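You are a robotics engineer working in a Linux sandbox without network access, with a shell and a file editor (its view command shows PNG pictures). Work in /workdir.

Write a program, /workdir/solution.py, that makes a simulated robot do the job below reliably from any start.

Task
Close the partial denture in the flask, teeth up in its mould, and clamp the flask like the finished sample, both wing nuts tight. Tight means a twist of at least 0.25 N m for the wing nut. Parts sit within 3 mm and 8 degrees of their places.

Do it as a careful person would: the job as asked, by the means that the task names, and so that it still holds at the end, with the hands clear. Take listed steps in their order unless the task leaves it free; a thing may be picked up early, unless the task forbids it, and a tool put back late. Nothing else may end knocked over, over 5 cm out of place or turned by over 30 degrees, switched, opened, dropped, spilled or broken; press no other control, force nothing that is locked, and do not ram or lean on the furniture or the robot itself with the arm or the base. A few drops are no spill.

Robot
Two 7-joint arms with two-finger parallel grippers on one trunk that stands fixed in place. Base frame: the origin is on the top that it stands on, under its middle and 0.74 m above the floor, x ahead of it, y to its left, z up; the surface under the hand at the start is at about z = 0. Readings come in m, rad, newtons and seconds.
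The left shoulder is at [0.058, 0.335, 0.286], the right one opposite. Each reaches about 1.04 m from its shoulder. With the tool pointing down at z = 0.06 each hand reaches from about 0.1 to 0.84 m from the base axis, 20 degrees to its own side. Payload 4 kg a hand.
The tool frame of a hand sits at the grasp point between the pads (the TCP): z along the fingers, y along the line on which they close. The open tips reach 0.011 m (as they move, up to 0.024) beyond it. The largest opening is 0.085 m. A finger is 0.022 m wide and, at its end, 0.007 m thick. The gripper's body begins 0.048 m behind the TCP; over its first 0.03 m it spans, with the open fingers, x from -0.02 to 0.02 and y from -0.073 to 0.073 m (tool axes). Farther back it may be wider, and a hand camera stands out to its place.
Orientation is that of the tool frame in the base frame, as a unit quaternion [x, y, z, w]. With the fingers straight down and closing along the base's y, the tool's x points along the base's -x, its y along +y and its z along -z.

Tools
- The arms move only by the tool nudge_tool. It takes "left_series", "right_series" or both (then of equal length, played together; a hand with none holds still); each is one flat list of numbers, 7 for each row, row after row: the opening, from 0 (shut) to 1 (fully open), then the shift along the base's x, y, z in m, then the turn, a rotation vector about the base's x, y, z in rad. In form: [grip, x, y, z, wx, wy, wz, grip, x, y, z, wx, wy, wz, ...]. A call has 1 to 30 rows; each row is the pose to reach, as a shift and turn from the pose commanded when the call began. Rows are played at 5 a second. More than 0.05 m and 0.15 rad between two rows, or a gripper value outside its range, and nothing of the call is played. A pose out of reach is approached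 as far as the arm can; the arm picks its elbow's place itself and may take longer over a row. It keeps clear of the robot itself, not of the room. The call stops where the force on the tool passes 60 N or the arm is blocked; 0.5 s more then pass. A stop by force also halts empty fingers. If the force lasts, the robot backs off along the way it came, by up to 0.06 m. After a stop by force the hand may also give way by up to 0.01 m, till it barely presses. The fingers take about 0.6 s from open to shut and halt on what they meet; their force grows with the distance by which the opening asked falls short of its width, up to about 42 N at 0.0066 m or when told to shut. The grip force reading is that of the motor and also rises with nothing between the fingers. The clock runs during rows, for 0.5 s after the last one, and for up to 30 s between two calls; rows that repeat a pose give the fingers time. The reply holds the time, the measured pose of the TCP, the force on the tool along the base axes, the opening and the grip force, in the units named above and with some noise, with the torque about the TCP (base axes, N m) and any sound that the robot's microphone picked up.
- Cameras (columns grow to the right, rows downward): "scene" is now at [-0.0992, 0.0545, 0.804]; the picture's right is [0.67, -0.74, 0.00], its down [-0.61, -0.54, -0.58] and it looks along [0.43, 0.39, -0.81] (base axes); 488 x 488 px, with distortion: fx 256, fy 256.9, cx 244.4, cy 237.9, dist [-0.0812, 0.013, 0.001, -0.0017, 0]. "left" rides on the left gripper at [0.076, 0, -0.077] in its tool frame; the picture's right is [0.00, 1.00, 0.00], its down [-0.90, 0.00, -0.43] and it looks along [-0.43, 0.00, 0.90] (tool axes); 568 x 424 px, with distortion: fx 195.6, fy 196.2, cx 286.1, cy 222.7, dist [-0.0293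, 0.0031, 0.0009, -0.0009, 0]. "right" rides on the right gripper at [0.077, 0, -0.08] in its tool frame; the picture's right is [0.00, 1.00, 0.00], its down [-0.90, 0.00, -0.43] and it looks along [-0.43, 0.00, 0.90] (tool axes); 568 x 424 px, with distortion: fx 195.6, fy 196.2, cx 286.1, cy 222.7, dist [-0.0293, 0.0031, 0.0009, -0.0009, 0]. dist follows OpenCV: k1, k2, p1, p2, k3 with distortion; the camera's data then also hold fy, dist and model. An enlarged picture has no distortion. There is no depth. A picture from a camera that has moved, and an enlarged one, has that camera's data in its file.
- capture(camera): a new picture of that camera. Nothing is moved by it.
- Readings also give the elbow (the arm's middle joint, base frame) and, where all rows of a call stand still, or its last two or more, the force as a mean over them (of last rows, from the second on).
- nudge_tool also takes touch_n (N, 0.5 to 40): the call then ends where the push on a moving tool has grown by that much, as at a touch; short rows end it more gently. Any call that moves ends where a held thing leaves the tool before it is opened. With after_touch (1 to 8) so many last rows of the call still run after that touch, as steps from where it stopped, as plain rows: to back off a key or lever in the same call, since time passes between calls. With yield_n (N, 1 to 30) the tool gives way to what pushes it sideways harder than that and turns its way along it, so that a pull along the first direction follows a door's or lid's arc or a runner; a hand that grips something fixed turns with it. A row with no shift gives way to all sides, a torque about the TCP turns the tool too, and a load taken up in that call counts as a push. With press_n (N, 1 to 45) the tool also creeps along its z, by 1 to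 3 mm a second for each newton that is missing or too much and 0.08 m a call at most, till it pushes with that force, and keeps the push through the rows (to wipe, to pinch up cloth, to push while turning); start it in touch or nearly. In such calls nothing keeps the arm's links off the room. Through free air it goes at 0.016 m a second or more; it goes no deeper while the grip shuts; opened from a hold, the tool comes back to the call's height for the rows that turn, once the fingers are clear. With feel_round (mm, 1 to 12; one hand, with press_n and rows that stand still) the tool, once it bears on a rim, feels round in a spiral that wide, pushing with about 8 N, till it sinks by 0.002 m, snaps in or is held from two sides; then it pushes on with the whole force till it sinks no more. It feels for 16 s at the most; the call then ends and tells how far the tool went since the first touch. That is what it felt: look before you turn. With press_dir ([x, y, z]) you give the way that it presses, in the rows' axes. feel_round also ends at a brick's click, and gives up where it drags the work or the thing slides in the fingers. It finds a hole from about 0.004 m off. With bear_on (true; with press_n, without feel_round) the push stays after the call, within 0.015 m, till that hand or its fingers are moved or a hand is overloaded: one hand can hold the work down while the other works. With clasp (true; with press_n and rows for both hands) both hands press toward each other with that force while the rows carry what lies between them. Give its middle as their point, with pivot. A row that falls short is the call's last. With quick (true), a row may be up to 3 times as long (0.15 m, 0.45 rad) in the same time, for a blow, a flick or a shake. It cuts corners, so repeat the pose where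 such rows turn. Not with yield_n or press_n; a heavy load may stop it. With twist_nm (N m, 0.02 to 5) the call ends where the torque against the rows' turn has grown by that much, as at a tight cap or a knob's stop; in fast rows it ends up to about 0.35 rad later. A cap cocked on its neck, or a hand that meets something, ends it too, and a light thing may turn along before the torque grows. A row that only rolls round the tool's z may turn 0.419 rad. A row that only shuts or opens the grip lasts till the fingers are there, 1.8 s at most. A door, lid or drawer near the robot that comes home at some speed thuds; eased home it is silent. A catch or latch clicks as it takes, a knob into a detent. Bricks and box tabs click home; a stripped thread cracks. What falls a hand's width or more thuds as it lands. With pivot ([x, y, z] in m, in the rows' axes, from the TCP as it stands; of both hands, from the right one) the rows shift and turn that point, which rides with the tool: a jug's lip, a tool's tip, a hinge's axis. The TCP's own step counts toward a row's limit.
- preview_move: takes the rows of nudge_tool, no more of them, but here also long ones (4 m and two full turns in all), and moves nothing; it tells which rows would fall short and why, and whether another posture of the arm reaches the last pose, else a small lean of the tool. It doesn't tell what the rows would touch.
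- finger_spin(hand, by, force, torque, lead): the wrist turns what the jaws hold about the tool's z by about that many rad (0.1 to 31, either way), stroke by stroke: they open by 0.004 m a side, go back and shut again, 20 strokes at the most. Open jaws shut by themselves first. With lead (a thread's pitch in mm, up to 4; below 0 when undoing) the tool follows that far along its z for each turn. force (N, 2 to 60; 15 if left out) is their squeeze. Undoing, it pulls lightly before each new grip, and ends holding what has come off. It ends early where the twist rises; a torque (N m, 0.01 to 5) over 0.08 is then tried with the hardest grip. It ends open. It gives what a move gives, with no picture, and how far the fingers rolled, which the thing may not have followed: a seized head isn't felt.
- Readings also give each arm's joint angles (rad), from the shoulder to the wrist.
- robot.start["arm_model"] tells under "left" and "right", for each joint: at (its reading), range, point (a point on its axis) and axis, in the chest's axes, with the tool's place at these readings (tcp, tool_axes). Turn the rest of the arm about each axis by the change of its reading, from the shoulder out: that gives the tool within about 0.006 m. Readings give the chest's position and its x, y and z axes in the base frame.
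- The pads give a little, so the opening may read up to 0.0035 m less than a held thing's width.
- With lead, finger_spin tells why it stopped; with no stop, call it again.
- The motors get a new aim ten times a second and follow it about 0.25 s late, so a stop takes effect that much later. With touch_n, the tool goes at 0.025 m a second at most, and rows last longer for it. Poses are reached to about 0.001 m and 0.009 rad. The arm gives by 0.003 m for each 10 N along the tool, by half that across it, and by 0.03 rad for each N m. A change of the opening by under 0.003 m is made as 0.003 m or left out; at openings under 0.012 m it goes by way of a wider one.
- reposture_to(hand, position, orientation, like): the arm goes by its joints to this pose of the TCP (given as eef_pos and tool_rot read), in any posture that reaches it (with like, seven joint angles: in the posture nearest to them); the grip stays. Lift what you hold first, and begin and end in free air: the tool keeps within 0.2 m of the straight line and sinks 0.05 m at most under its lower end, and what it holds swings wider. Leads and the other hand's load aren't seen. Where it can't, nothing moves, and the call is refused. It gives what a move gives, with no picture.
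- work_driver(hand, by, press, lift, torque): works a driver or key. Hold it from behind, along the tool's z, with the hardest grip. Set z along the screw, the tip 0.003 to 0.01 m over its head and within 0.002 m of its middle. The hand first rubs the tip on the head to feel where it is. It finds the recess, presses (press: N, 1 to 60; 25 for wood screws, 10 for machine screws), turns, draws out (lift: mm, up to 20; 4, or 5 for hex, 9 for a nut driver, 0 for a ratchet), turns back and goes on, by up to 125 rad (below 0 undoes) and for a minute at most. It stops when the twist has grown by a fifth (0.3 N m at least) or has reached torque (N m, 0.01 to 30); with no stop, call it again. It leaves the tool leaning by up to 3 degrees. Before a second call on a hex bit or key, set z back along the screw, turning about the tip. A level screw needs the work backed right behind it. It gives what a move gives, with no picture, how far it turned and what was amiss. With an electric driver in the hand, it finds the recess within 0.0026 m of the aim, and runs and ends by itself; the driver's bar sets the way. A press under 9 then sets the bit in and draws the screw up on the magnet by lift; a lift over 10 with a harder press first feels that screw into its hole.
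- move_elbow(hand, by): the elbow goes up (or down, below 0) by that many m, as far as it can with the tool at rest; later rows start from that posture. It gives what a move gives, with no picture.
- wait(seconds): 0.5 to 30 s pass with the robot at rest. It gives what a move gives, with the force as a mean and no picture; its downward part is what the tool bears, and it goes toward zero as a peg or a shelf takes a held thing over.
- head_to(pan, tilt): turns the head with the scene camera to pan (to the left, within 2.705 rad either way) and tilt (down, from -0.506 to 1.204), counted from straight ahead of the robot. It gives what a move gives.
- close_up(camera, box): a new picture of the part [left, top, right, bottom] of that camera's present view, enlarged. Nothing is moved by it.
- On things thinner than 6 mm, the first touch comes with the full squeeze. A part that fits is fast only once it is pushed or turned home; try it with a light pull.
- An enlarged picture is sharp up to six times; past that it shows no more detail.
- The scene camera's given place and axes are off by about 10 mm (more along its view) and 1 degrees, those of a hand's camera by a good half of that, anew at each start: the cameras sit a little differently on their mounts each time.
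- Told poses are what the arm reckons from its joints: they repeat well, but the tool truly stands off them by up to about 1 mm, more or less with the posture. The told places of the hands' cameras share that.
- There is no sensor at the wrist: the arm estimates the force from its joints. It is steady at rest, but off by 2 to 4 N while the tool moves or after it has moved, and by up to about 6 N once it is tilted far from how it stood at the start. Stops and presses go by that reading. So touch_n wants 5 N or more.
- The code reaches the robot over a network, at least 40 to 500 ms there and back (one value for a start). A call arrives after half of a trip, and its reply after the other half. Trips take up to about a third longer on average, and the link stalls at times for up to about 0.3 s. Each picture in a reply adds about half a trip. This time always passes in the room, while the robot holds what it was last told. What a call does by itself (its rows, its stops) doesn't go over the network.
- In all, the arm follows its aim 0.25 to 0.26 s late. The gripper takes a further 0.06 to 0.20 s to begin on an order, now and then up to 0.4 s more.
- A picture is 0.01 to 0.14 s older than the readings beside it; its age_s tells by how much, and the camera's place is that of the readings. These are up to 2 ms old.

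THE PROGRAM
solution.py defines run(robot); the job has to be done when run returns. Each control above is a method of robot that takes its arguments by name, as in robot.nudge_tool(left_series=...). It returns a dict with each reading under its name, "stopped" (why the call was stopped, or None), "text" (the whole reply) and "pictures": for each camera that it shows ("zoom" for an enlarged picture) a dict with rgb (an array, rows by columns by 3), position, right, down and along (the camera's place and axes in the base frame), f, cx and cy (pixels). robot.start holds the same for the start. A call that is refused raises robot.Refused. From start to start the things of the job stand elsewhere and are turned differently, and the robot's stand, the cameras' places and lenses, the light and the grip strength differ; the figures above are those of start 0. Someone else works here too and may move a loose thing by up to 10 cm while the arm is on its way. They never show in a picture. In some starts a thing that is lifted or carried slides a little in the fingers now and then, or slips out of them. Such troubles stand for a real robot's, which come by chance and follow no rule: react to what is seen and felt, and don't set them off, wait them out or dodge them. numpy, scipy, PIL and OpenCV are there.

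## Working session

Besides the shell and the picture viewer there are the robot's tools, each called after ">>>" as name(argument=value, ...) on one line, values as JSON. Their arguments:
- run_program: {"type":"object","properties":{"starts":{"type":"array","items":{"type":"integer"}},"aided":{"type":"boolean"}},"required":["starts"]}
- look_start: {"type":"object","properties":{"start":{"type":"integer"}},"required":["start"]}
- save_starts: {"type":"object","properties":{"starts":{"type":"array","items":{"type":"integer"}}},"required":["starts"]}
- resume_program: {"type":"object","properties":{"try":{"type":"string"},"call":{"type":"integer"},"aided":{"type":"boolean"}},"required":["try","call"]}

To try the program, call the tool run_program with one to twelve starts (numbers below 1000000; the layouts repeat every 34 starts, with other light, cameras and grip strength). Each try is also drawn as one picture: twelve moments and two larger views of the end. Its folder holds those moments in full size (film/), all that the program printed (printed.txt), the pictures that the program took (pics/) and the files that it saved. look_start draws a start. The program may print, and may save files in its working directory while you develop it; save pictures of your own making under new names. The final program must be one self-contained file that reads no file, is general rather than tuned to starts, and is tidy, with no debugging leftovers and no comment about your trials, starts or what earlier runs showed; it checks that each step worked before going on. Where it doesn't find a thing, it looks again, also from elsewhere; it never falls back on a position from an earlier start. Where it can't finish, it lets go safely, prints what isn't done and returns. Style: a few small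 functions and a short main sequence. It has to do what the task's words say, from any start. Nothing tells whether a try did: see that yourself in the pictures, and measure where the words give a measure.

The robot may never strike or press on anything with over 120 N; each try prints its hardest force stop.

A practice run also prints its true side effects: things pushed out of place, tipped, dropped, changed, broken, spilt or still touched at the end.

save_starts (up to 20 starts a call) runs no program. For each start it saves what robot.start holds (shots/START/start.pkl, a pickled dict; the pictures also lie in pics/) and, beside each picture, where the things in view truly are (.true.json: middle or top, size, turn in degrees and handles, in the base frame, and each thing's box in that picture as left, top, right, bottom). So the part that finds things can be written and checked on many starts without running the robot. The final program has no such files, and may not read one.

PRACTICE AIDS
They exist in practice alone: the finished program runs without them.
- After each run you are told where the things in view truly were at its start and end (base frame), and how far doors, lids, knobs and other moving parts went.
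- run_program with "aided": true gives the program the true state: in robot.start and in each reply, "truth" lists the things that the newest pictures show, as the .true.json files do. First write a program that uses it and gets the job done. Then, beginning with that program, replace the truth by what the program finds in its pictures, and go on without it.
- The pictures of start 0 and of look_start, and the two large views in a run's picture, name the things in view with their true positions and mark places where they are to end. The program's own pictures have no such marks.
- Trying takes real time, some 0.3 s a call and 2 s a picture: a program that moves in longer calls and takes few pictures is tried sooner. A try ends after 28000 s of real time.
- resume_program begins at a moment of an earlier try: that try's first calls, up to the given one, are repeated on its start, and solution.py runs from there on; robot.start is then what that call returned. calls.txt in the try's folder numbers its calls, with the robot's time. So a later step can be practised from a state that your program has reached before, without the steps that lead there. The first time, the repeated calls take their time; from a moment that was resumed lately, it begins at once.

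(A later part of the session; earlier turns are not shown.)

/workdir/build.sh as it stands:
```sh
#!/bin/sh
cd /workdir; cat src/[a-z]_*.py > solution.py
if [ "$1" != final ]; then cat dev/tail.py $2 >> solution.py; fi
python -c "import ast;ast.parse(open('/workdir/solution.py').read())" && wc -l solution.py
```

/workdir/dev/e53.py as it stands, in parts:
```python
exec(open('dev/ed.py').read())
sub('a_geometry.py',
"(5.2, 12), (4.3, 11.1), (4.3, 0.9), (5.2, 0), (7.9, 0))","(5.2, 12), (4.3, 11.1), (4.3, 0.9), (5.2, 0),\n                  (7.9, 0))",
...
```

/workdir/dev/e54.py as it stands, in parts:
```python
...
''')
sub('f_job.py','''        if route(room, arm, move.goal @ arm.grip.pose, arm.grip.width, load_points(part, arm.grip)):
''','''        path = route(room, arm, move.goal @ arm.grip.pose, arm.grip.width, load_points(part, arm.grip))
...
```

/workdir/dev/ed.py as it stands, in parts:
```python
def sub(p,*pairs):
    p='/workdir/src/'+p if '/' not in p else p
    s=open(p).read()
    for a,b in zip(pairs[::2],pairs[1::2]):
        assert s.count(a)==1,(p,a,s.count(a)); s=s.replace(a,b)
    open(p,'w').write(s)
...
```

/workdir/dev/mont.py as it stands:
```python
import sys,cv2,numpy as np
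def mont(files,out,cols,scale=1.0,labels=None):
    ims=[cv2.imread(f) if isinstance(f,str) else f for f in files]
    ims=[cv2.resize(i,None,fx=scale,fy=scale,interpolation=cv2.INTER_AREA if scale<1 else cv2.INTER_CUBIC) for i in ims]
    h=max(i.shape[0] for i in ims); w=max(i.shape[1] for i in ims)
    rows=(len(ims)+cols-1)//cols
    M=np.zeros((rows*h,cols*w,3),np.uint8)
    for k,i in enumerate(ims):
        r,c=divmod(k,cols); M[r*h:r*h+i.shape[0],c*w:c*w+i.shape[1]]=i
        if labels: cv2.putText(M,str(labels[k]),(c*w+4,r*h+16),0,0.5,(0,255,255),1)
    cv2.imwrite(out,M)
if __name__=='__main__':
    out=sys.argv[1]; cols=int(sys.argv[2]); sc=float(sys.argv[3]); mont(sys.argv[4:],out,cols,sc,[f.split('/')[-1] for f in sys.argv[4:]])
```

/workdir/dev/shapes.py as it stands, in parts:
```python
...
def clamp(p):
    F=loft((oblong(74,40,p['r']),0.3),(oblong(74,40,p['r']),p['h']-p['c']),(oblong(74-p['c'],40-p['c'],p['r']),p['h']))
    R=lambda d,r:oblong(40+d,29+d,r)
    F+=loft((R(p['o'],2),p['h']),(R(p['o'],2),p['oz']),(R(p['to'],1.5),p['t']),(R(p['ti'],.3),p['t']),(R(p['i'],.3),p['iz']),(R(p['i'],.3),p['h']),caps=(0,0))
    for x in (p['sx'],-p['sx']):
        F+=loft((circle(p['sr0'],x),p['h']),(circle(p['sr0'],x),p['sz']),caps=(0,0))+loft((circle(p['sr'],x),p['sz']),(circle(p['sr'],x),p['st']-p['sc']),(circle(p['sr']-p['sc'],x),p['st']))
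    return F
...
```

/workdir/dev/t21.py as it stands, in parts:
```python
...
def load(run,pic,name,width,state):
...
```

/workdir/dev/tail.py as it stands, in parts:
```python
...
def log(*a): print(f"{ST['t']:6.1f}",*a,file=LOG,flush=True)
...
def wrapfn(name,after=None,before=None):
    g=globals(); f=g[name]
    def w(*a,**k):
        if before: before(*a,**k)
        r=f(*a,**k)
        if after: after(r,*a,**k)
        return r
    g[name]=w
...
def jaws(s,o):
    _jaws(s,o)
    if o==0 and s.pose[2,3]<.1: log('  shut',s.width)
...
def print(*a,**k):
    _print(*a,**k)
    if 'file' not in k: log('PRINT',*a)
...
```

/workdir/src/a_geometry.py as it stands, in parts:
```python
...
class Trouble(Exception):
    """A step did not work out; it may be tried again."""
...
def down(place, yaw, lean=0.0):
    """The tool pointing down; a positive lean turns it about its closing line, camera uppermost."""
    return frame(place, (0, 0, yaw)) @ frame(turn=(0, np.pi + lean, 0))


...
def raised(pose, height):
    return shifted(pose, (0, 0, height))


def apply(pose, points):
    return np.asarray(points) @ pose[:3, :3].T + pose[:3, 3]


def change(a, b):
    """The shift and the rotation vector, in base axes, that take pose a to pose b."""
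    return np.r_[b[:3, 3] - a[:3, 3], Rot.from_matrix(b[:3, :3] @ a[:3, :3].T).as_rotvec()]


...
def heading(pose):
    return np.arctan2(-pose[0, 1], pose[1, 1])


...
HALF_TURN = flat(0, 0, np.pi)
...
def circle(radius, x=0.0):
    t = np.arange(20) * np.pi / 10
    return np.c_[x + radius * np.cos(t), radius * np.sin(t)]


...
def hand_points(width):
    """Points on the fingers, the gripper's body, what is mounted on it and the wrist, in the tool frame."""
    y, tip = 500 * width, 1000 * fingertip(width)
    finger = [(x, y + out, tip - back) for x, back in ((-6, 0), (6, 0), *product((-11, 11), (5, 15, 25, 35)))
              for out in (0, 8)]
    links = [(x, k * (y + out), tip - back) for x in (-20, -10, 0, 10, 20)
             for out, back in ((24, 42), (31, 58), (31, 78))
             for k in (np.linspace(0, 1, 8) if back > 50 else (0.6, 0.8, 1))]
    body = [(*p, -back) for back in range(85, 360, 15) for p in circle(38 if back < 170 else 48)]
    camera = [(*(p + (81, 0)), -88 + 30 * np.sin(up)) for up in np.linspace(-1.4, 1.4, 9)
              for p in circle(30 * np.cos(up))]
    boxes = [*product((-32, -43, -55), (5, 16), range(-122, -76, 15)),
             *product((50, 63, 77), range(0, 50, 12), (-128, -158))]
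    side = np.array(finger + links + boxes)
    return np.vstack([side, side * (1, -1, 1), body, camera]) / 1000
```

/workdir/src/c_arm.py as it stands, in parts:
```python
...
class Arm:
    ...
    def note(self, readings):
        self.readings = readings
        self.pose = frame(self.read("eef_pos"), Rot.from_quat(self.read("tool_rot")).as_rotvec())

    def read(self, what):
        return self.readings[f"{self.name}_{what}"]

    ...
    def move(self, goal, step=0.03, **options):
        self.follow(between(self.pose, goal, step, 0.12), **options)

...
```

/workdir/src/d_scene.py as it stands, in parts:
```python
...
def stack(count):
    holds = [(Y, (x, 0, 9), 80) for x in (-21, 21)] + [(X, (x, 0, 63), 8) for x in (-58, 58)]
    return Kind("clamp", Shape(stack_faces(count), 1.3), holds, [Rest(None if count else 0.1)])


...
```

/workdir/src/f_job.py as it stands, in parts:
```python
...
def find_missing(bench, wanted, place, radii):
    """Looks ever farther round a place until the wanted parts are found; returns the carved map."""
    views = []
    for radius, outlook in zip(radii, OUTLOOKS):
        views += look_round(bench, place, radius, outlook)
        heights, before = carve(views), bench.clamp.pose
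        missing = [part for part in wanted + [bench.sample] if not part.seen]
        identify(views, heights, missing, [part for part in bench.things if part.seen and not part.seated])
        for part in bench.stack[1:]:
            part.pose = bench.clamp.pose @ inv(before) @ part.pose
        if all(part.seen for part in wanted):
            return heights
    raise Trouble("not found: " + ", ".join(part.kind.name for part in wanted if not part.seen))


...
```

View /tmp/m1.png

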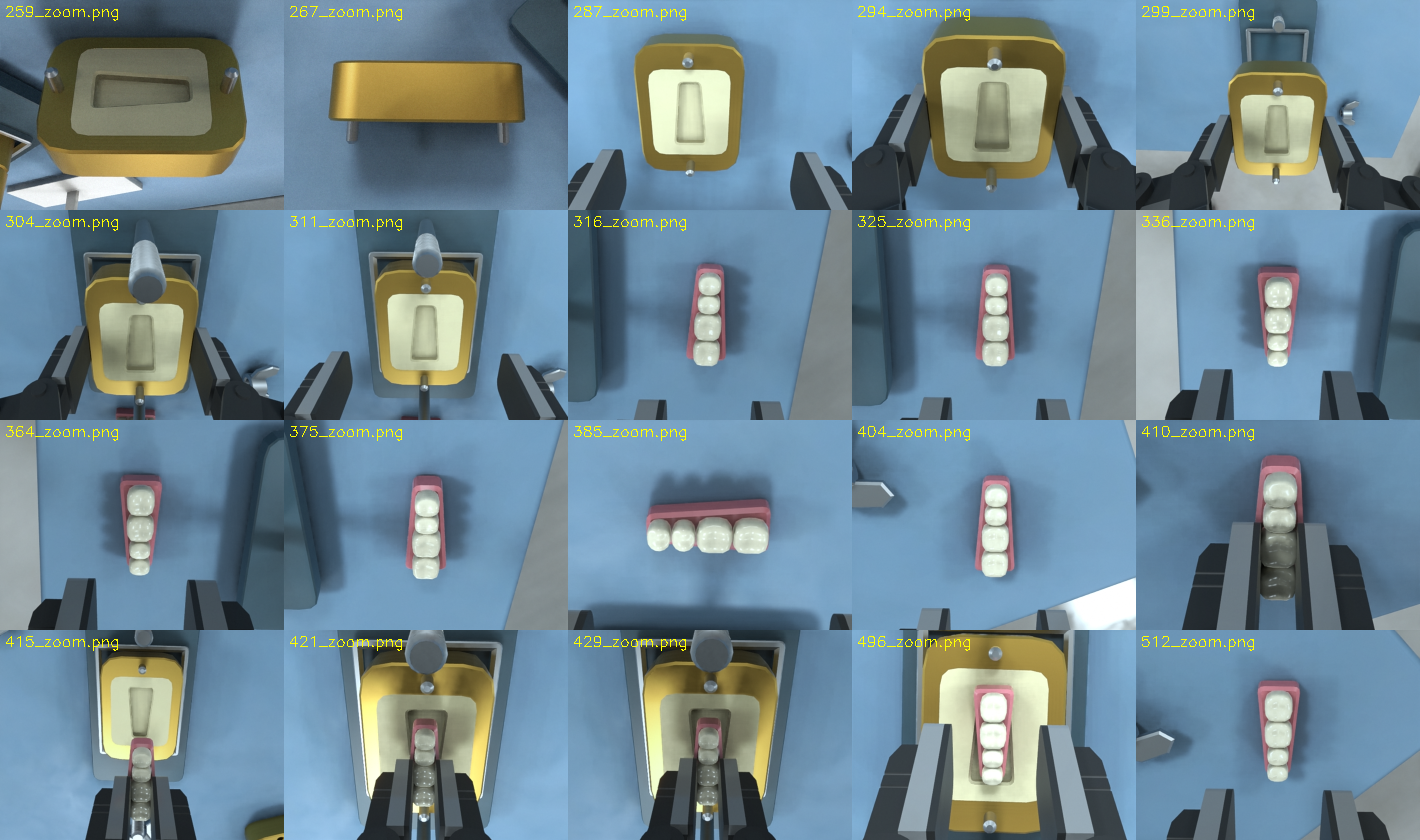

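```bash
cd /workdir && cat dev/resume.txt; : > dev/resume.txt; sed -n 120,200p dev/tail.py; ./build.sh dev
```

```text
048_start226 383
048_start161 496
048_start157 144
048_start231 685
    return b
for n in ('bring_on','run_down','tighten'): wrapfn(n,before=save_state)
_run=run
def run(robot):
    spy=Spy(robot)
    if robot.start.get('t',1)>0:
        folder,call=next(l.split() for l in open('/workdir/dev/resume.txt') if l.split()[0].split('_')[1]==os.getcwd().split('_')[1]); b=load_state(spy,'/workdir/runs/'+folder,int(call))
        globals()['Bench']=lambda r:b
    try: _run(spy)
    except Exception: log(traceback.format_exc()); raise
    finally: log('END real',round(time.time()-ST['t0']),'calls',ST['calls'],'previews',ST['prev'])
2048 solution.py
```

>>> run_program(starts=[2014,2017], aided=true)

```text
start 2014: the program ran to its end; ended at 961 s after 563 calls; force stops 0; side effects: none; picture: runs/059_start2014/film.png
truly, at the start (base frame, m): flask clamp middle [0.226, -0.392, 0.047], turned -17.0 degrees; lower flask half middle [0.036, -0.192, 0.016], turned -96.0 degrees; partial denture middle [0.241, -0.573, 0.008], turned 138.0 degrees; flask ring middle [0.325, -0.275, 0.012], turned 66.0 degrees; flask lid middle [0.199, -0.237, 0.008], turned 42.0 degrees; pressure bar middle [0.247, -0.133, 0.005], turned -43.0 degrees; wing nut middle [0.348, -0.608, 0.009], turned 49.0 degrees; wing nut middle [0.417, -0.387, 0.009], turned -13.0 degrees; sample sign middle [0.517, -0.077, 0.081], turned -45.0 degrees; finished sample middle [0.436, -0.158, 0.049], turned -30.0 degrees; pumice tub middle [0.315, 0.16, 0.05], turned -25.0 degrees
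truly, at the end (base frame, m): flask clamp middle [0.323, -0.491, 0.047], turned 47.0 degrees; lower flask half middle [0.323, -0.491, 0.028], turned -134.0 degrees; partial denture middle [0.611, -0.358, 0.006], turned -74.0 degrees; flask ring middle [0.325, -0.275, 0.012], turned 66.0 degrees; flask lid middle [0.199, -0.237, 0.008], turned 42.0 degrees; pressure bar middle [0.247, -0.133, 0.005], turned -43.0 degrees; wing nut middle [0.348, -0.608, 0.009], turned 49.0 degrees; wing nut middle [0.417, -0.387, 0.009], turned -13.0 degrees; mask box middle [0.262, 0.488, 0.04], turned 139.0 degrees
Trouble: the right hand was held up on its way
Trouble: the right hand was held up on its way
Trouble: the right hand was held up on its way
Trouble: the right hand was held up on its way
Trouble: the right hand was held up on its way
Trouble: the denture does not go into its place
Trouble: the denture does not sit right
Trouble: the denture does not sit right
Trouble: the denture slipped out of the fingers
Trouble: the denture slipped out of the fingers
Stopped, as the denture slipped out of the fingers. Not done: the denture is not in its place; the flask ring is not in its place; the flask lid is not in its place; the pressure bar is not in its place; the wing nut is not in its place; the wing nut is not in its place

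start 2017: the program ran to its end; ended at 772 s after 558 calls; force stops 0; side effects: none; picture: runs/059_start2017/film.png
truly, at the start (base frame, m): flask clamp middle [0.457, 0.628, 0.047], turned -158.0 degrees; lower flask half middle [0.515, 0.279, 0.016], turned 166.0 degrees; partial denture middle [0.201, 0.579, 0.008], turned -138.0 degrees; flask ring middle [0.292, 0.689, 0.012], turned 55.0 degrees; flask lid middle [0.371, 0.306, 0.008], turned -77.0 degrees; pressure bar middle [0.333, 0.437, 0.005], turned 62.0 degrees; wing nut middle [0.454, 0.769, 0.009], turned 26.0 degrees; wing nut middle [0.528, 0.417, 0.009], turned 84.0 degrees; folded yellow t-shirt middle [0.352, -0.105, 0.031], turned 91.0 degrees; folded yellow t-shirt middle [0.349, -0.109, 0.01], turned 89.0 degrees
truly, at the end (base frame, m): flask clamp middle [0.456, 0.629, 0.047], turned -159.0 degrees; lower flask half middle [0.455, 0.63, 0.028], turned -160.0 degrees; partial denture middle [0.456, 0.63, 0.037], turned -160.0 degrees; flask ring middle [0.455, 0.63, 0.046], turned 21.0 degrees; flask lid middle [0.455, 0.63, 0.059], turned 21.0 degrees; pressure bar middle [0.456, 0.63, 0.072], turned 20.0 degrees; wing nut middle [0.401, 0.609, 0.087], turned 61.0 degrees; wing nut middle [0.51, 0.65, 0.087], turned 61.0 degrees; finished sample middle [0.104, 0.52, 0.049], turned 105.0 degrees; sample sign middle [-0.011, 0.52, 0.081], turned 90.0 degrees
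truly, parts that move: teal box right back ear turns from 90 (shut) to 0 (open) degrees: 0 at the start, 0 to 0 on the way, 0 at the end
Trouble: the lower flask half slipped out of the fingers
The denture is closed in the flask, and both wing nuts are tight.
```

```bash
cd /workdir && grep -v "preview:" runs/059_start2014/log.txt | cut -c1-220 | head -130
```

```text
  13.0   at left [265.5 612.5 330.2 | 143.9 0.1 179.9] [ 14.  18.  90.  98. -19.  82. -65.] elbow 0.68
  16.4   at right [265.9 -613.4 330.2 | -144.0 -0.3 -180.0] [-39.   6.  17.  96.  -1.  78. -88.] elbow 0.7
  21.4   at left [363.1 155.2 329.8 | 60.1 -0.0 -179.7] [ 95.  14.  82.  98. -14.  81. -71.] elbow 0.69
  27.9 MOUNT left 0.79 [-5.4  4.2 12.  10.4 -7.6 -2.6]
  35.7   at left [168.2 -2.6 330.5 | 18.1 0.1 179.7] [133.  10.  73.  98. -10.  79. -77.] elbow 0.7
  46.4   at left [265.8 612.9 329.0 | 143.9 -0.1 -179.9] [ 13.  18.  89.  98. -18.  82. -66.] elbow 0.68
  51.2   at right [-200.3 -564.6 329.8 | 131.8 0.2 179.8] [-89.   8.  57.  97.  -7.  79. -81.] elbow 0.7
  57.4 MOUNT right 0.9 [ -0.1  -0.4   2.8  -0.1  -2.5 -17.1]
  65.1   at right [23.9 -677.5 330.2 | 174.0 -0.1 -179.9] [-62.   6.  38.  97.  -3.  78. -85.] elbow 0.7
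  72.2   at right [265.0 -613.1 330.2 | -144.0 0.2 -179.9] [-38.   5.  19.  97.  -2.  78. -87.] elbow 0.7
  79.3   at right [402.7 -403.2 329.8 | -101.9 0.0 -179.8] [-13.   6.  -1.  96.   0.  78. -90.] elbow 0.7
  86.5   at right [363.1 -155.1 330.3 | -59.9 -0.1 179.9] [ 12.   7. -21.  95.   3.  78. -92.] elbow 0.7
  93.8   at right [168.0 2.7 329.7 | -17.9 0.2 180.0] [ 34.   9. -43.  95.   6.  78. -97.] elbow 0.7
  93.8 IDENT 48 views
  93.8     clamp [226.4 -393.2 0.0 | 162.8 0.0 0.0] err [ 0.4 -1.2 -0.1] yaw 180 tilt 0
  93.8     lower flask half [37.2 -192.6 0.0 | -95.8 0.0 0.0] err [ 1.2 -0.6  0. ] yaw 0 tilt 0
  93.8     denture [240.5 -573.3 0.0 | 138.8 0.0 0.0] err [-0.5 -0.3 -0.3] yaw 1 tilt 0
  93.8     flask ring [326.0 -276.0 0.0 | 65.7 0.0 0.0] err [ 1. -1.  0.] yaw -0 tilt 0
  93.8     flask lid [200.4 -237.8 0.0 | 42.3 0.0 0.0] err [ 1.4 -0.8 -0.5] yaw 0 tilt 0
  93.8     pressure bar [247.9 -132.8 0.0 | 137.5 0.0 0.0] err [0.9 0.2 0.1] yaw 181 tilt 0
  93.8     wing nut [419.8 -377.6 8.5 | -12.6 0.0 90.0] err [ 0.5 -0.8 -0.5] yaw 0 tilt 90
  93.8     wing nut [338.9 -601.5 8.5 | 49.2 0.0 90.0] err [-1.1 -0.3 -0.5] yaw 0 tilt 90
  93.8     finished sample [436.3 -159.2 0.0 | 150.0 0.0 0.0] err [ 0.3 -1.2  0.1] yaw 180 tilt 0
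  93.8 WORKER right
  93.8 STATE 83
  93.8 MOVE clamp right relay w8 r0.27 tw-63 lean-20 -> r0.42 tw-21 [315.8 -486.8 0.0 | -140.0 0.0 0.0] (real 134s, previews 13)
 128.5   at right [280.3 -415.2 136.5 | -107.5 19.8 179.8] [-41.  14.   4. 135. -27.  45. -41.] elbow 0.69
 128.5   o001 clamp 0.56 [226.3 -392.0 -0.1 | 162.7 0.1 0.2] err [ 0.3  0.2 -0.2] yaw 180 tilt 0
 136.7   shut 0.0075
 138.5   picked w 0.0075
 142.5   at right [363.7 -453.2 92.5 | -49.9 20.2 179.0] [-31.  34.  -3. 108.  -6.  57. -18.] elbow 0.63
 144.8   sank 10.5 of 13.5 True [0.1, -2.2, -8.9]
 147.8   o002 clamp 0.57 [321.6 -492.4 -0.0 | -132.9 0.1 0.3] err [-0.6 -0.3 -0.1] yaw 180 tilt 0
 147.8 STATE 100
 154.9   at right [265.6 -613.1 329.8 | -144.3 0.3 -179.9] [-36.   6.  21.  97.  -2.  78. -87.] elbow 0.7
 154.9 MOVE lower flask half left relay w78 r0.52 tw87 lean-0 -> r0.37 tw1 [181.4 -17.8 0.0 | -160.0 0.0 0.0] (real 166s, previews 18)
 168.0   at left [37.3 -192.0 75.6 | -5.6 -0.0 179.8] [108.  45.  26.  89. -23.  51. -68.] elbow 0.58
 168.0   o003 ask half 0.73 [35.9 -192.6 0.3 | -96.0 -0.0 0.0] err [-0.1 -0.6  0.3] yaw -0 tilt 0
 168.0      lead sk half 0.26 err [-0.1 -0.6  0.3] yaw -0 tilt 0
 177.3   shut 0.078
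 179.1   picked w 0.078
 183.2   at left [181.7 -16.9 33.0 | -69.6 0.3 179.9] [ 71.  35.   0. 121.  -1.  24.  -0.] elbow 0.63
 185.3   sank 12.2 of 13.5 True [0.8, 0.4, -2.1]
 188.3 STATE 120
 198.5   at left [266.2 612.9 330.1 | 143.7 0.1 179.7] [  4.   9.  68.  98.  -8.  79. -78.] elbow 0.7
 198.5 MOVE lower flask half right seat w56 r0.33 tw-49 lean-0 -> r0.31 tw79 [321.6 -492.4 12.0 | -132.9 0.1 0.3] (real 205s, previews 23)
 207.9   at right [181.3 -18.1 82.3 | 20.1 0.1 179.9] [ 46.  29. -30. 124.  27.  33. -76.] elbow 0.66
 207.9   o004 ask half 0.79 [181.3 -16.7 0.0 | -159.6 0.1 -0.0] err [-0.7  0.3  0. ] yaw 0 tilt 0
 207.9      lead sk half 0.68 err [-0.7  0.3  0. ] yaw 0 tilt 0
 217.9   shut 0.0559
 217.9   o005 ask half 0.76 [181.5 -16.7 -0.0 | -159.7 0.4 -0.1] err [ 0.4  0.2 -0. ] yaw 0 tilt 0
 220.3   picked w 0.0559
 228.4   at right [321.6 -492.5 139.7 | 47.1 0.6 -179.9] [-69.  22. -48. 124.  25.  43.  51.] elbow 0.68
 228.4   o006 ask half 0.78 [321.7 -492.2 111.9 | -132.7 0.0 -0.1] err [-0.3 -0.3 -0.1] yaw 0 tilt 0
 228.4      held [0.7 0.0 27.6 | 179.8 -0.7 -179.9] -> [0.6 -0.0 27.8 | 179.9 -0.6 -179.9] err [-0.3 -0.3 -0.1] yaw 0 tilt 0
 228.4   o006 clamp 0.75 [321.2 -492.3 -0.2 | -132.8 0.1 0.2] err [-1.  -0.2 -0.2] yaw 180 tilt 0
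 238.8   o007 ask half 0.76 [321.4 -492.2 20.3 | -132.8 0.0 -0.1] err [-0.5 -0.2  0.3] yaw 0 tilt 0
 238.8      held [0.7 0.0 27.6 | 179.8 -0.7 -179.9] -> [0.6 -0.0 27.7 | 179.9 -0.6 -180.0] err [-0.5 -0.2  0.3] yaw 0 tilt 0
 238.8   o007 clamp 0.54 [320.8 -493.2 -0.6 | -132.9 0.2 0.2] err [-1.4 -1.2 -0.6] yaw 180 tilt 0
 244.3   sank 7.3 of 10.7 True [-1.7, -1.1, -1.1]
 247.3   o008 clamp 0.64 [321.1 -492.6 -0.7 | -132.8 0.3 0.2] err [-1.2 -0.7 -0.7] yaw 180 tilt 0
 247.3   o008 ask half 0.80 [320.9 -492.9 11.5 | -132.7 0.1 0.1] err [-0.1  0.1 -0.5] yaw 0 tilt 0
 247.3      lead sk half 1.05 err [-0.1  0.1 -0.5] yaw 0 tilt 0
 247.3 STATE 151
 247.3 MOVE denture right seat w10 r0.30 tw12 lean-0 -> r0.31 tw80 [320.9 -492.9 30.3 | -132.7 0.0 0.0] (real 260s, previews 27)
 254.2   at right [236.8 -569.1 87.9 | -41.3 0.1 180.0] [-69.  23. -20. 131.  16.  28.  -5.] elbow 0.67
 254.2   o009 denture 0.74 [241.3 -573.0 0.0 | 137.4 -0.0 -0.0] err [ 0.3 -0.  -0.3] yaw -1 tilt 0
 254.2      lead denture 0.46 err [ 0.3 -0.  -0.3] yaw -1 tilt 0
 259.2 PRINT Trouble: the right hand was held up on its way
 262.3 STATE 160
 262.3 MOVE denture right seat w10 r0.30 tw11 lean-0 -> r0.31 tw80 [320.9 -492.9 30.3 | -132.7 0.0 0.0] (real 272s, previews 30)
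 265.8   at right [236.5 -569.0 87.2 | -42.6 0.4 180.0] [-69.  23. -19. 131.  16.  28.  -5.] elbow 0.67
 265.8   o010 denture 0.76 [241.1 -572.8 0.0 | 137.5 -0.0 -0.0] err [ 0.1  0.2 -0.3] yaw -0 tilt 0
 265.8      lead denture 0.92 err [ 0.1  0.2 -0.3] yaw -0 tilt 0
 270.8 PRINT Trouble: the right hand was held up on its way
 274.4 STATE 169
 274.4 MOVE denture right seat w10 r0.30 tw-169 lean0 -> r0.31 tw-100 [320.9 -492.9 30.3 | -132.7 0.0 0.0] (real 284s, previews 33)
 284.9   at right [236.9 -568.8 86.7 | 137.5 0.2 179.8] [ -55.   22.   -2.  132.    1.   27. -169.] elbow 0.68
 284.9   o011 denture 0.71 [241.9 -573.4 0.0 | 137.5 -0.0 -0.0] err [ 0.9 -0.4 -0.3] yaw -0 tilt 0
 284.9      lead denture 1.32 err [ 0.9 -0.4 -0.3] yaw -0 tilt 0
 289.8 PRINT Trouble: the right hand was held up on its way
 298.0   at right [265.7 -613.4 329.7 | -144.0 0.3 -179.9] [-42.   6.  14.  97.  -2.  78. -88.] elbow 0.7
 307.2   at right [402.0 -402.5 330.3 | -102.1 -0.1 179.9] [-17.   6.  -6.  96.   1.  78. -91.] elbow 0.7
 307.2 IDENT 12 views
 307.2     clamp [322.0 -492.3 0.0 | 47.3 0.0 0.0] err [-1.  -1.3 -0.1] yaw 0 tilt 0
 307.2 STATE 196
 307.2 MOVE denture right seat w10 r0.30 tw-169 lean0 -> r0.31 tw78 [322.0 -492.0 30.3 | 47.4 -0.1 -0.3] (real 320s, previews 38)
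 320.7   at right [238.0 -569.3 86.9 | 137.8 0.0 179.7] [ -41.   22.   17.  132.  -14.   28. -154.] elbow 0.68
 320.7   o012 denture 0.71 [241.4 -573.5 0.0 | 137.5 -0.0 -0.0] err [ 0.4 -0.5 -0.3] yaw -0 tilt 0
 320.7      lead denture 1.72 err [ 0.4 -0.5 -0.3] yaw -0 tilt 0
 325.8 PRINT Trouble: the right hand was held up on its way
 328.8 STATE 206
 328.8 MOVE denture right relay w10 r0.41 tw8 lean-20 -> r0.49 tw-36 [390.8 -563.6 0.0 | 100.0 0.0 0.0] (real 334s, previews 41)
 338.9   at right [241.8 -573.2 85.6 | -42.4 20.0 -180.0] [-64.  35. -20. 112.  15.  56.  -7.] elbow 0.63
 338.9   o013 denture 0.73 [241.0 -573.0 0.1 | 137.5 -0.0 0.0] err [ 0.  -0.  -0.2] yaw -1 tilt 0
 338.9      lead denture 2.15 err [ 0.  -0.  -0.2] yaw -1 tilt 0
 344.1 PRINT Trouble: the right hand was held up on its way
 347.2 STATE 216
 347.2 MOVE denture right relay w36 r0.30 tw-79 lean0 -> r0.44 tw-20 [344.3 -665.8 0.0 | -160.0 0.0 0.0] (real 351s, previews 44)
 356.0   at right [241.0 -572.2 83.1 | -132.6 0.2 179.9] [-60.  23.  -8. 131.   7.  27. -86.] elbow 0.67
 356.0   o014 denture 0.76 [241.5 -572.9 0.1 | 137.4 -0.0 -0.0] err [ 0.5  0.1 -0.2] yaw -1 tilt 0
 356.0      lead denture 2.63 err [ 0.5  0.1 -0.2] yaw -1 tilt 0
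 362.8   shut 0.0359
 364.5   picked w 0.0359
 371.1   at right [344.7 -665.8 39.7 | -70.0 -0.4 179.9] [-63.  41. -20. 107.  24.  36. -42.] elbow 0.6
 373.2   sank 11.4 of 13.5 True [-0.1, -0.5, 2.4]
 376.2 STATE 232
 376.2 MOVE denture right seat w10 r0.44 tw70 lean-0 -> r0.31 tw-102 [322.0 -492.0 30.3 | 47.4 -0.1 -0.3] (real 378s, previews 48)
 384.6     reply move_elbow ['right hand out of reach, approached as far as the arm can: row 1']
 384.6   at right [338.7 -668.1 86.6 | 20.3 -0.1 179.9] [-65.  36. -21. 105.  18.  42.  54.] elbow 0.63
 384.6   o015 denture 0.77 [345.3 -665.9 0.0 | -159.9 -0.0 -0.0] err [ 0.3  0.1 -0.3] yaw 0 tilt 0
 384.6      lead denture 3.09 err [ 0.3  0.1 -0.3] yaw 0 tilt 0
 394.1   shut 0.0096
 394.1   o016 denture 0.72 [344.5 -666.4 0.1 | -160.3 0.1 0.1] err [-0.6 -0.4 -0.2] yaw -0 tilt 0
 396.5   picked w 0.0096
 404.2   at right [325.5 -487.9 144.2 | -132.4 0.0 -179.7] [ -7.  15.  30. 126. -11.  41. -88.] elbow 0.69
 404.2   o017 denture 0.70 [321.6 -492.4 110.8 | 47.8 1.9 -0.3] err [0.8 0.8 0.5] yaw -0 tilt 1
 404.2      held [5.5 0.0 32.4 | -179.6 0.0 -179.9] -> [6.0 -0.1 32.4 | -179.8 0.0 180.0] err [0.6 0.6 1.5] yaw -1 tilt 1
 404.2   o017 ask half 0.72 [322.6 -490.7 12.1 | 46.8 0.0 -0.3] err [-0.5  0.4  0.1] yaw 180 tilt 0
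 411.8   o018 denture 0.66 [322.5 -490.8 38.6 | 47.0 2.7 -0.5] err [0.7 0.6 0.3] yaw -0 tilt 1
 411.8      held [5.5 0.0 32.4 | -179.6 0.0 -179.9] -> [6.2 -0.1 32.3 | 180.0 -0.3 179.7] err [0.5 0.4 1.4] yaw 0 tilt 1
 411.8   o018 ask half 0.77 [322.7 -490.2 11.9 | 46.9 -0.0 -0.3] err [-0.3  0.8 -0.1] yaw 180 tilt 0
 417.1   sank 5.0 of 12.2 True [0.6, -1.0, 1.6]
 418.6   sank 0.0 of 7.2 True [0.4, -0.1, 1.8]
 422.6   o019 denture 0.67 [321.6 -489.6 37.9 | 46.9 2.2 0.1] err [-0.1  0.6 -0.5] yaw -0 tilt 0
 422.6      held [5.5 0.0 32.4 | -179.6 0.0 -179.9] -> [6.1 -0.1 32.4 | -179.7 -0.2 179.9] err [-0.4  0.3  0.6] yaw -0 tilt 0
 422.6   o019 ask half 0.78 [322.5 -490.4 11.8 | 46.9 -0.0 -0.3] err [-0.5  0.7 -0.2] yaw 180 tilt 0
 427.9   sank 4.3 of 11.6 True [-0.1, 0.6, 0.6]
 429.5   sank 0.0 of 7.3 True [-0.9, 0.3, 1.2]
 433.5   o020 denture 0.70 [322.3 -491.3 37.8 | 47.1 2.0 -0.1] err [ 0.4  0.9 -0.5] yaw 0 tilt 0
```

```bash
cd /workdir && grep -n "STATE\|MOVE" runs/059_start2017/log.txt | head -16 | cut -c1-150; ls runs/059_start2014/film | head -20; cat dev/ed.py
```

```text
20:  38.1 STATE 51
21:  38.1 MOVE lower flask half left seat w56 r0.46 tw-8 lean-0 -> r0.50 tw-15 [457.3 628.2 12.0 | -158.0 0.0 0.0] (real 78s, previews 9)
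36:  98.0 STATE 81
37:  98.0 MOVE lower flask half left seat w56 r0.47 tw-17 lean-0 -> r0.50 tw-15 [457.3 628.2 12.0 | -158.0 0.0 0.0] (real 163s, previews 17)
55: 160.2 STATE 105
56: 160.2 MOVE denture left seat w10 r0.28 tw-21 lean-0 -> r0.49 tw-15 [457.0 628.8 30.3 | -158.2 0.0 0.0] (real 203s, previews 21)
74: 190.7 STATE 131
75: 190.7 MOVE flask ring left seat w56 r0.43 tw-2 lean-0 -> r0.50 tw-15 [456.7 628.8 34.0 | 21.9 0.0 0.0] (real 239s, previews 25)
91: 217.9 STATE 155
92: 217.9 MOVE flask lid left seat w56 r0.31 tw-73 lean-0 -> r0.50 tw-15 [457.1 628.6 52.0 | -158.0 0.0 0.0] (real 272s, previews 29)
107: 249.1 STATE 181
108: 249.1 MOVE pressure bar left seat w22 r0.29 tw40 lean-0 -> r0.50 tw-15 [456.3 627.4 67.0 | 22.0 0.0 0.0] (real 309s, previews 33)
124: 276.8 STATE 206
125: 276.8 MOVE wing nut left setup w40 r0.56 tw86 lean30 -> r0.56 tw21 [412.0 444.1 2.7 | -40.0 0.0 20.0] (real 344s, previews 37)
132: 300.9 STATE 222
133: 300.9 MOVE wing nut left seat w17 r0.37 tw-58 lean-0 -> r0.44 tw73 [403.7 607.2 84.5 | 111.8 0.0 0.0] (real 367s, previews 41)
00_0s.png
01_23s.png
02_65s.png
03_94s.png
04_166s.png
05_211s.png
06_300s.png
07_383s.png
08_526s.png
09_652s.png
10_874s.png
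11_961s.png
def sub(p,*pairs):
    p='/workdir/src/'+p if '/' not in p else p
    s=open(p).read()
    for a,b in zip(pairs[::2],pairs[1::2]):
        assert s.count(a)==1,(p,a,s.count(a)); s=s.replace(a,b)
    open(p,'w').write(s)
def fn(p,name,new):
    """replace a top-level def/class (or method, if new is indented) by name"""
    import re
    p='/workdir/src/'+p if '/' not in p else p
    s=open(p).read(); ind=re.match(' *',new.lstrip('\n')).group() if new.strip() else ''
    m=re.search(r'^(?:%s@.*\n)*%s(?:def|class) %s\b.*\n(?:(?:%s .*)?\n)*'%(ind,ind,name,ind),s,re.M); assert m,name
    tail=m.group()[len(m.group().rstrip('\n')):]
    open(p,'w').write(s[:m.start()]+(new.strip('\n')+tail if new.strip() else '')+s[m.end():])
```

```bash
cd /workdir && cat > dev/x_hand.py <<'EOF'

def run(robot):
    import pickle
    left, right = Arm(robot, "left"), Arm(robot, "right")
    right.move(down((0.40, 0.10, 0.30), heading(right.pose)))
    # the right hand's camera looks level at the left hand
    goal = down((0.42, 0.30, 0.22), np.pi / 2 + np.pi)
    left.move(down((0.45, 0.45, 0.25), heading(left.pose)))
    left.move(down((0.45, 0.40, 0.25), heading(left.pose) + 0.6))
    out = []
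    for w in (0.085, 0.045, 0.022, 0.0):
        left.jaws(w)
        eye = robot.start["pictures"]["scene"]
        axes = np.column_stack([eye[a] for a in ("right", "down", "along")])
        q = (apply(left.pose, (0, 0, -0.06)) - eye["position"]) @ axes
        px = np.array([eye["cx"], eye["cy"]]) + eye["f"] * q[:2] / q[2]
        z = robot.close_up(camera="scene", box=[float(v) for v in np.r_[px - 42, px + 42]])["pictures"]["zoom"]
        out.append((left.width, left.pose, dict(z)))
    pickle.dump(out, open("hand.pkl", "wb"))
EOF
./build.sh dev dev/x_hand.py
```

```text
2067 solution.py
```

>>> run_program(starts=[0], aided=true)

```text
start 0: the program ran to its end; ended at 11 s after 11 calls; force stops 0; side effects: none; picture: runs/060_start0/film.png
truly, at the start (base frame, m): flask clamp middle [0.429, 0.599, 0.047], turned 1.0 degrees; lower flask half middle [0.467, 0.446, 0.016], turned 173.0 degrees; partial denture middle [0.223, 0.511, 0.008], turned -144.0 degrees; flask ring middle [0.246, 0.714, 0.012], turned -63.0 degrees; flask lid middle [0.338, 0.425, 0.008], turned 58.0 degrees; pressure bar middle [0.211, 0.355, 0.005], turned 92.0 degrees; wing nut middle [0.254, 0.597, 0.009], turned 69.0 degrees; wing nut middle [0.353, 0.73, 0.009], turned 139.0 degrees; folded yellow t-shirt middle [0.352, -0.105, 0.031], turned 91.0 degrees; folded yellow t-shirt middle [0.349, -0.109, 0.01], turned 89.0 degrees; finished sample middle [0.104, 0.52, 0.049], turned 105.0 degrees
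truly, at the end (base frame, m): flask clamp middle [0.429, 0.599, 0.047], turned 1.0 degrees; lower flask half middle [0.467, 0.446, 0.016], turned 173.0 degrees; partial denture middle [0.223, 0.511, 0.008], turned -144.0 degrees; flask ring middle [0.246, 0.714, 0.012], turned -63.0 degrees; flask lid middle [0.338, 0.425, 0.008], turned 58.0 degrees; pressure bar middle [0.211, 0.355, 0.005], turned 92.0 degrees; wing nut middle [0.254, 0.597, 0.009], turned 69.0 degrees; wing nut middle [0.353, 0.73, 0.009], turned 139.0 degrees; folded yellow t-shirt middle [0.352, -0.105, 0.031], turned 91.0 degrees; folded yellow t-shirt middle [0.349, -0.109, 0.01], turned 89.0 degrees; finished sample middle [0.104, 0.52, 0.049], turned 105.0 degrees
```

```bash
cd /workdir && cat > dev/t40.py <<'EOF'
import sys,pickle,glob; sys.path.insert(0,'dev')
exec(''.join(open(f).read() for f in sorted(glob.glob('src/[a-z]_*.py'))))
from mont import mont
ims=[]
for w,T,z in pickle.load(open('runs/060_start0/hand.pkl','rb')):
    ax=np.column_stack([z[a] for a in ('right','down','along')])
    im=cv2.resize(np.clip((z['rgb']/255.)**0.6*255,0,255).astype(np.uint8)[:,:,::-1],None,fx=1.3,fy=1.3)
    P=hand_points(round(w,3)); P=P[(P[:,2]>-0.11)&(np.abs(P[:,0])<0.022)]
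    q=(apply(T,P)-z['position'])@ax; px=(np.array([z['cx'],z['cy']])+z['f']*q[:,:2]/q[:,2:])*1.3+eval(sys.argv[1])
    for p in px: cv2.circle(im,tuple(np.round(p).astype(int)),1,(0,0,255),-1)
    ims.append(im); print(w,im.shape,z['f']*1.3/q[:,2].mean()/1000,'px/mm')
mont(ims,'/tmp/m1.png',2)
EOF
python dev/t40.py "(0,0)"
```

```text
0.0851 (634, 634, 3) 2.3760855244568035 px/mm
0.0452 (634, 634, 3) 2.3505910351537387 px/mm
0.0224 (634, 634, 3) 2.345323466737613 px/mm
0.0 (634, 634, 3) 2.345323466737613 px/mm
```

View /tmp/m1.png

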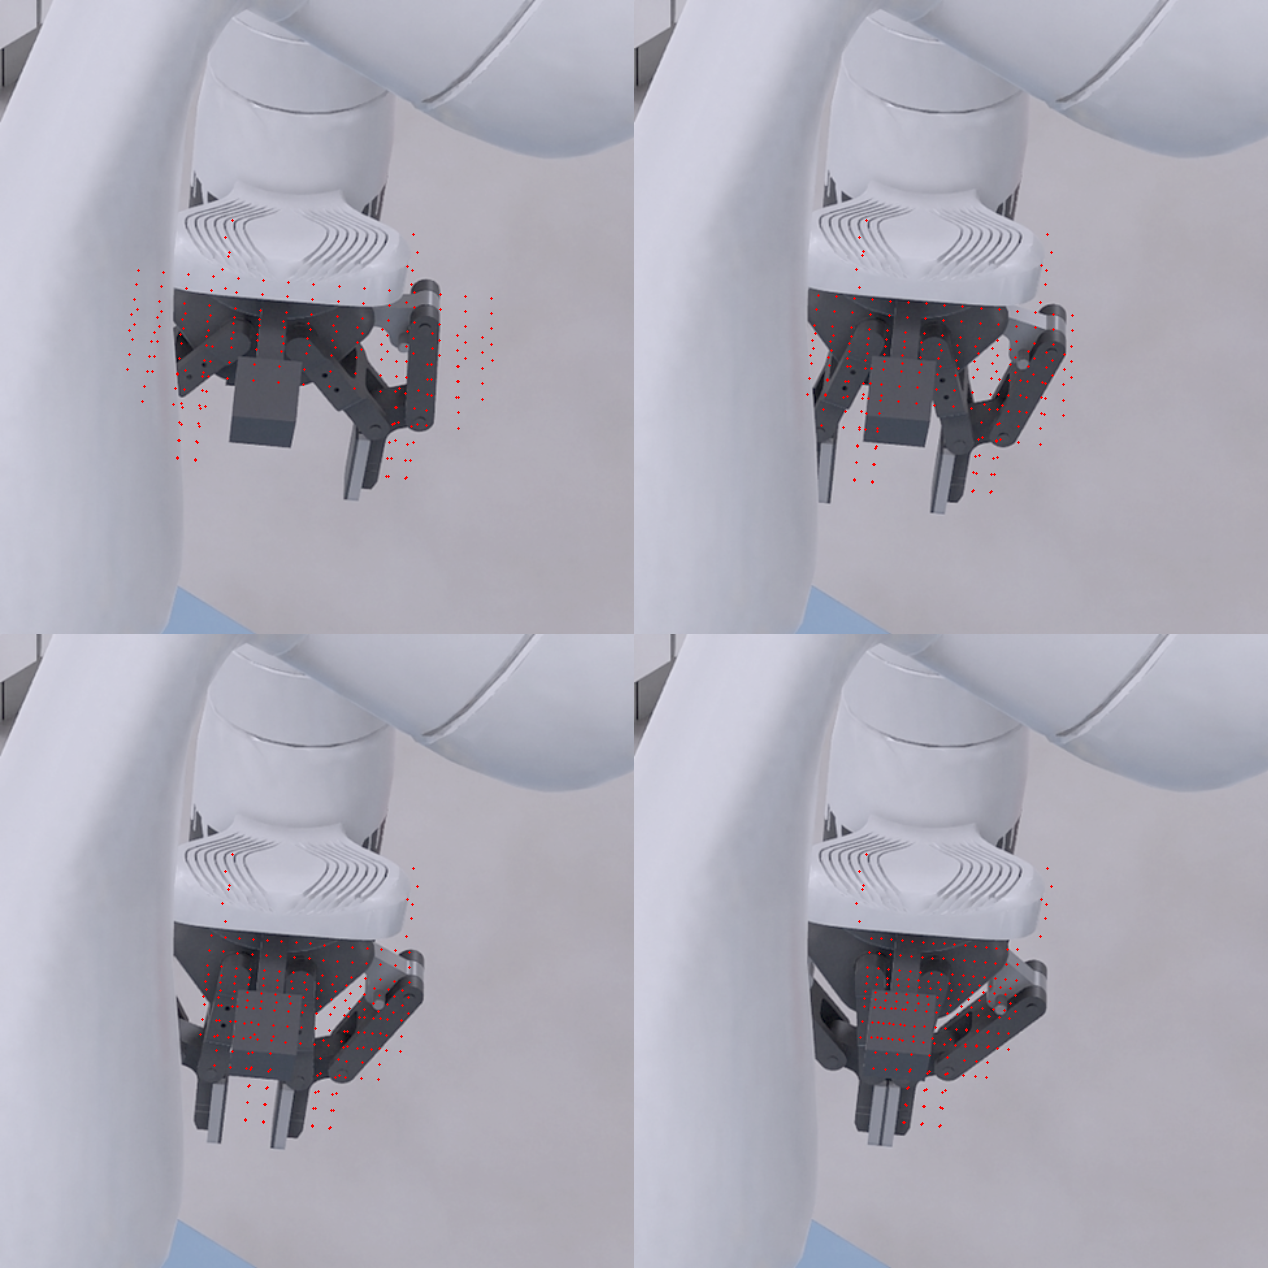

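```bash
cd /workdir && python - <<'EOF'
exec(open('dev/ed.py').read())
sub('a_geometry.py','''    links = [(x, k * (y + out), tip - back) for x in (-20, -10, 0, 10, 20)
             for out, back in ((24, 42), (31, 58), (31, 78))
             for k in''','''    links = [(x, k * np.interp(back, (42, 50, 84), (y + 24, y + 31, 64 + y / 5)), tip - back)
             for x in (-20, -10, 0, 10, 20) for back in (42, 58, 70, 84, 98)
             for k in''')
sub('f_job.py','''        for part in bench.stack[1:]:
            part.pose = bench.clamp.pose @ inv(before) @ part.pose
''','''        for part in bench.stack[1:]:
            if abs(change(before, bench.clamp.pose)[5]) > np.pi / 2:    # both its ends are alike
                bench.clamp.pose = bench.clamp.pose @ HALF_TURN
            part.pose = bench.clamp.pose @ inv(before) @ part.pose
''')
EOF
cat > dev/x_bar.py <<'EOF'

_load = load_state
def load_state(spy, folder, call):
    now = spy.start
    b = _load(spy, folder, call)
    for a in b.arms:
        a.note(now); a.opening = a.width
    b.bar.pose, b.bar.seen = raised(b.bar.seat, 0.02), False
    log('TRUTH', [t for t in now.get('truth', []) if 'bar' in t['name'] or 'clamp' in t['name']])
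    return b
_repeat = repeat
def repeat(bench, step, until, tries=10):
    _repeat(bench, step, until, 2)
    if bench.bar.seated: raise Trouble('enough')
wrapfn('find_again', lambda r, b: log('TRUTH', [t for t in ST['truth'] if 'bar' in t['name'] or 'clamp' in t['name']]))
EOF
echo "059_start2017 181" > dev/resume.txt; ./build.sh dev dev/x_bar.py
```

```text
2065 solution.py
```

>>> resume_program(try="058_start2017", call=180, aided=true)

```text
start 2017: the program ran to its end; ended at 351 s after 62 calls; force stops 0; side effects: none; picture: runs/061_start2017/film.png
truly, at the start (base frame, m): flask clamp middle [0.457, 0.628, 0.047], turned -158.0 degrees; lower flask half middle [0.515, 0.279, 0.016], turned 166.0 degrees; partial denture middle [0.201, 0.579, 0.008], turned -138.0 degrees; flask ring middle [0.292, 0.689, 0.012], turned 55.0 degrees; flask lid middle [0.371, 0.306, 0.008], turned -77.0 degrees; pressure bar middle [0.333, 0.437, 0.005], turned 62.0 degrees; wing nut middle [0.454, 0.769, 0.009], turned 26.0 degrees; wing nut middle [0.528, 0.417, 0.009], turned 84.0 degrees; folded yellow t-shirt middle [0.352, -0.105, 0.031], turned 91.0 degrees; folded yellow t-shirt middle [0.349, -0.109, 0.01], turned 89.0 degrees
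truly, at the end (base frame, m): flask clamp middle [0.448, 0.622, 0.047], turned -159.0 degrees; lower flask half middle [0.448, 0.622, 0.028], turned -159.0 degrees; partial denture middle [0.448, 0.623, 0.038], turned -159.0 degrees; flask ring middle [0.448, 0.623, 0.046], turned 21.0 degrees; flask lid middle [0.447, 0.622, 0.06], turned 21.0 degrees; pressure bar middle [0.449, 0.622, 0.087], turned 21.0 degrees; wing nut middle [0.454, 0.769, 0.009], turned 26.0 degrees; wing nut middle [0.528, 0.417, 0.009], turned 84.0 degrees; finished sample middle [0.104, 0.52, 0.049], turned 105.0 degrees; sample sign middle [-0.011, 0.52, 0.081], turned 90.0 degrees
truly, parts that move: teal box right back ear turns from 90 (shut) to 0 (open) degrees: 0 at the start, 0 to 0 on the way, 0 at the end
Trouble: the pressure bar slipped out of the fingers
Trouble: the pressure bar slipped out of the fingers
Stopped, as the pressure bar slipped out of the fingers. Not done: the pressure bar is not in its place; the wing nut is not in its place; the wing nut is not in its place
```

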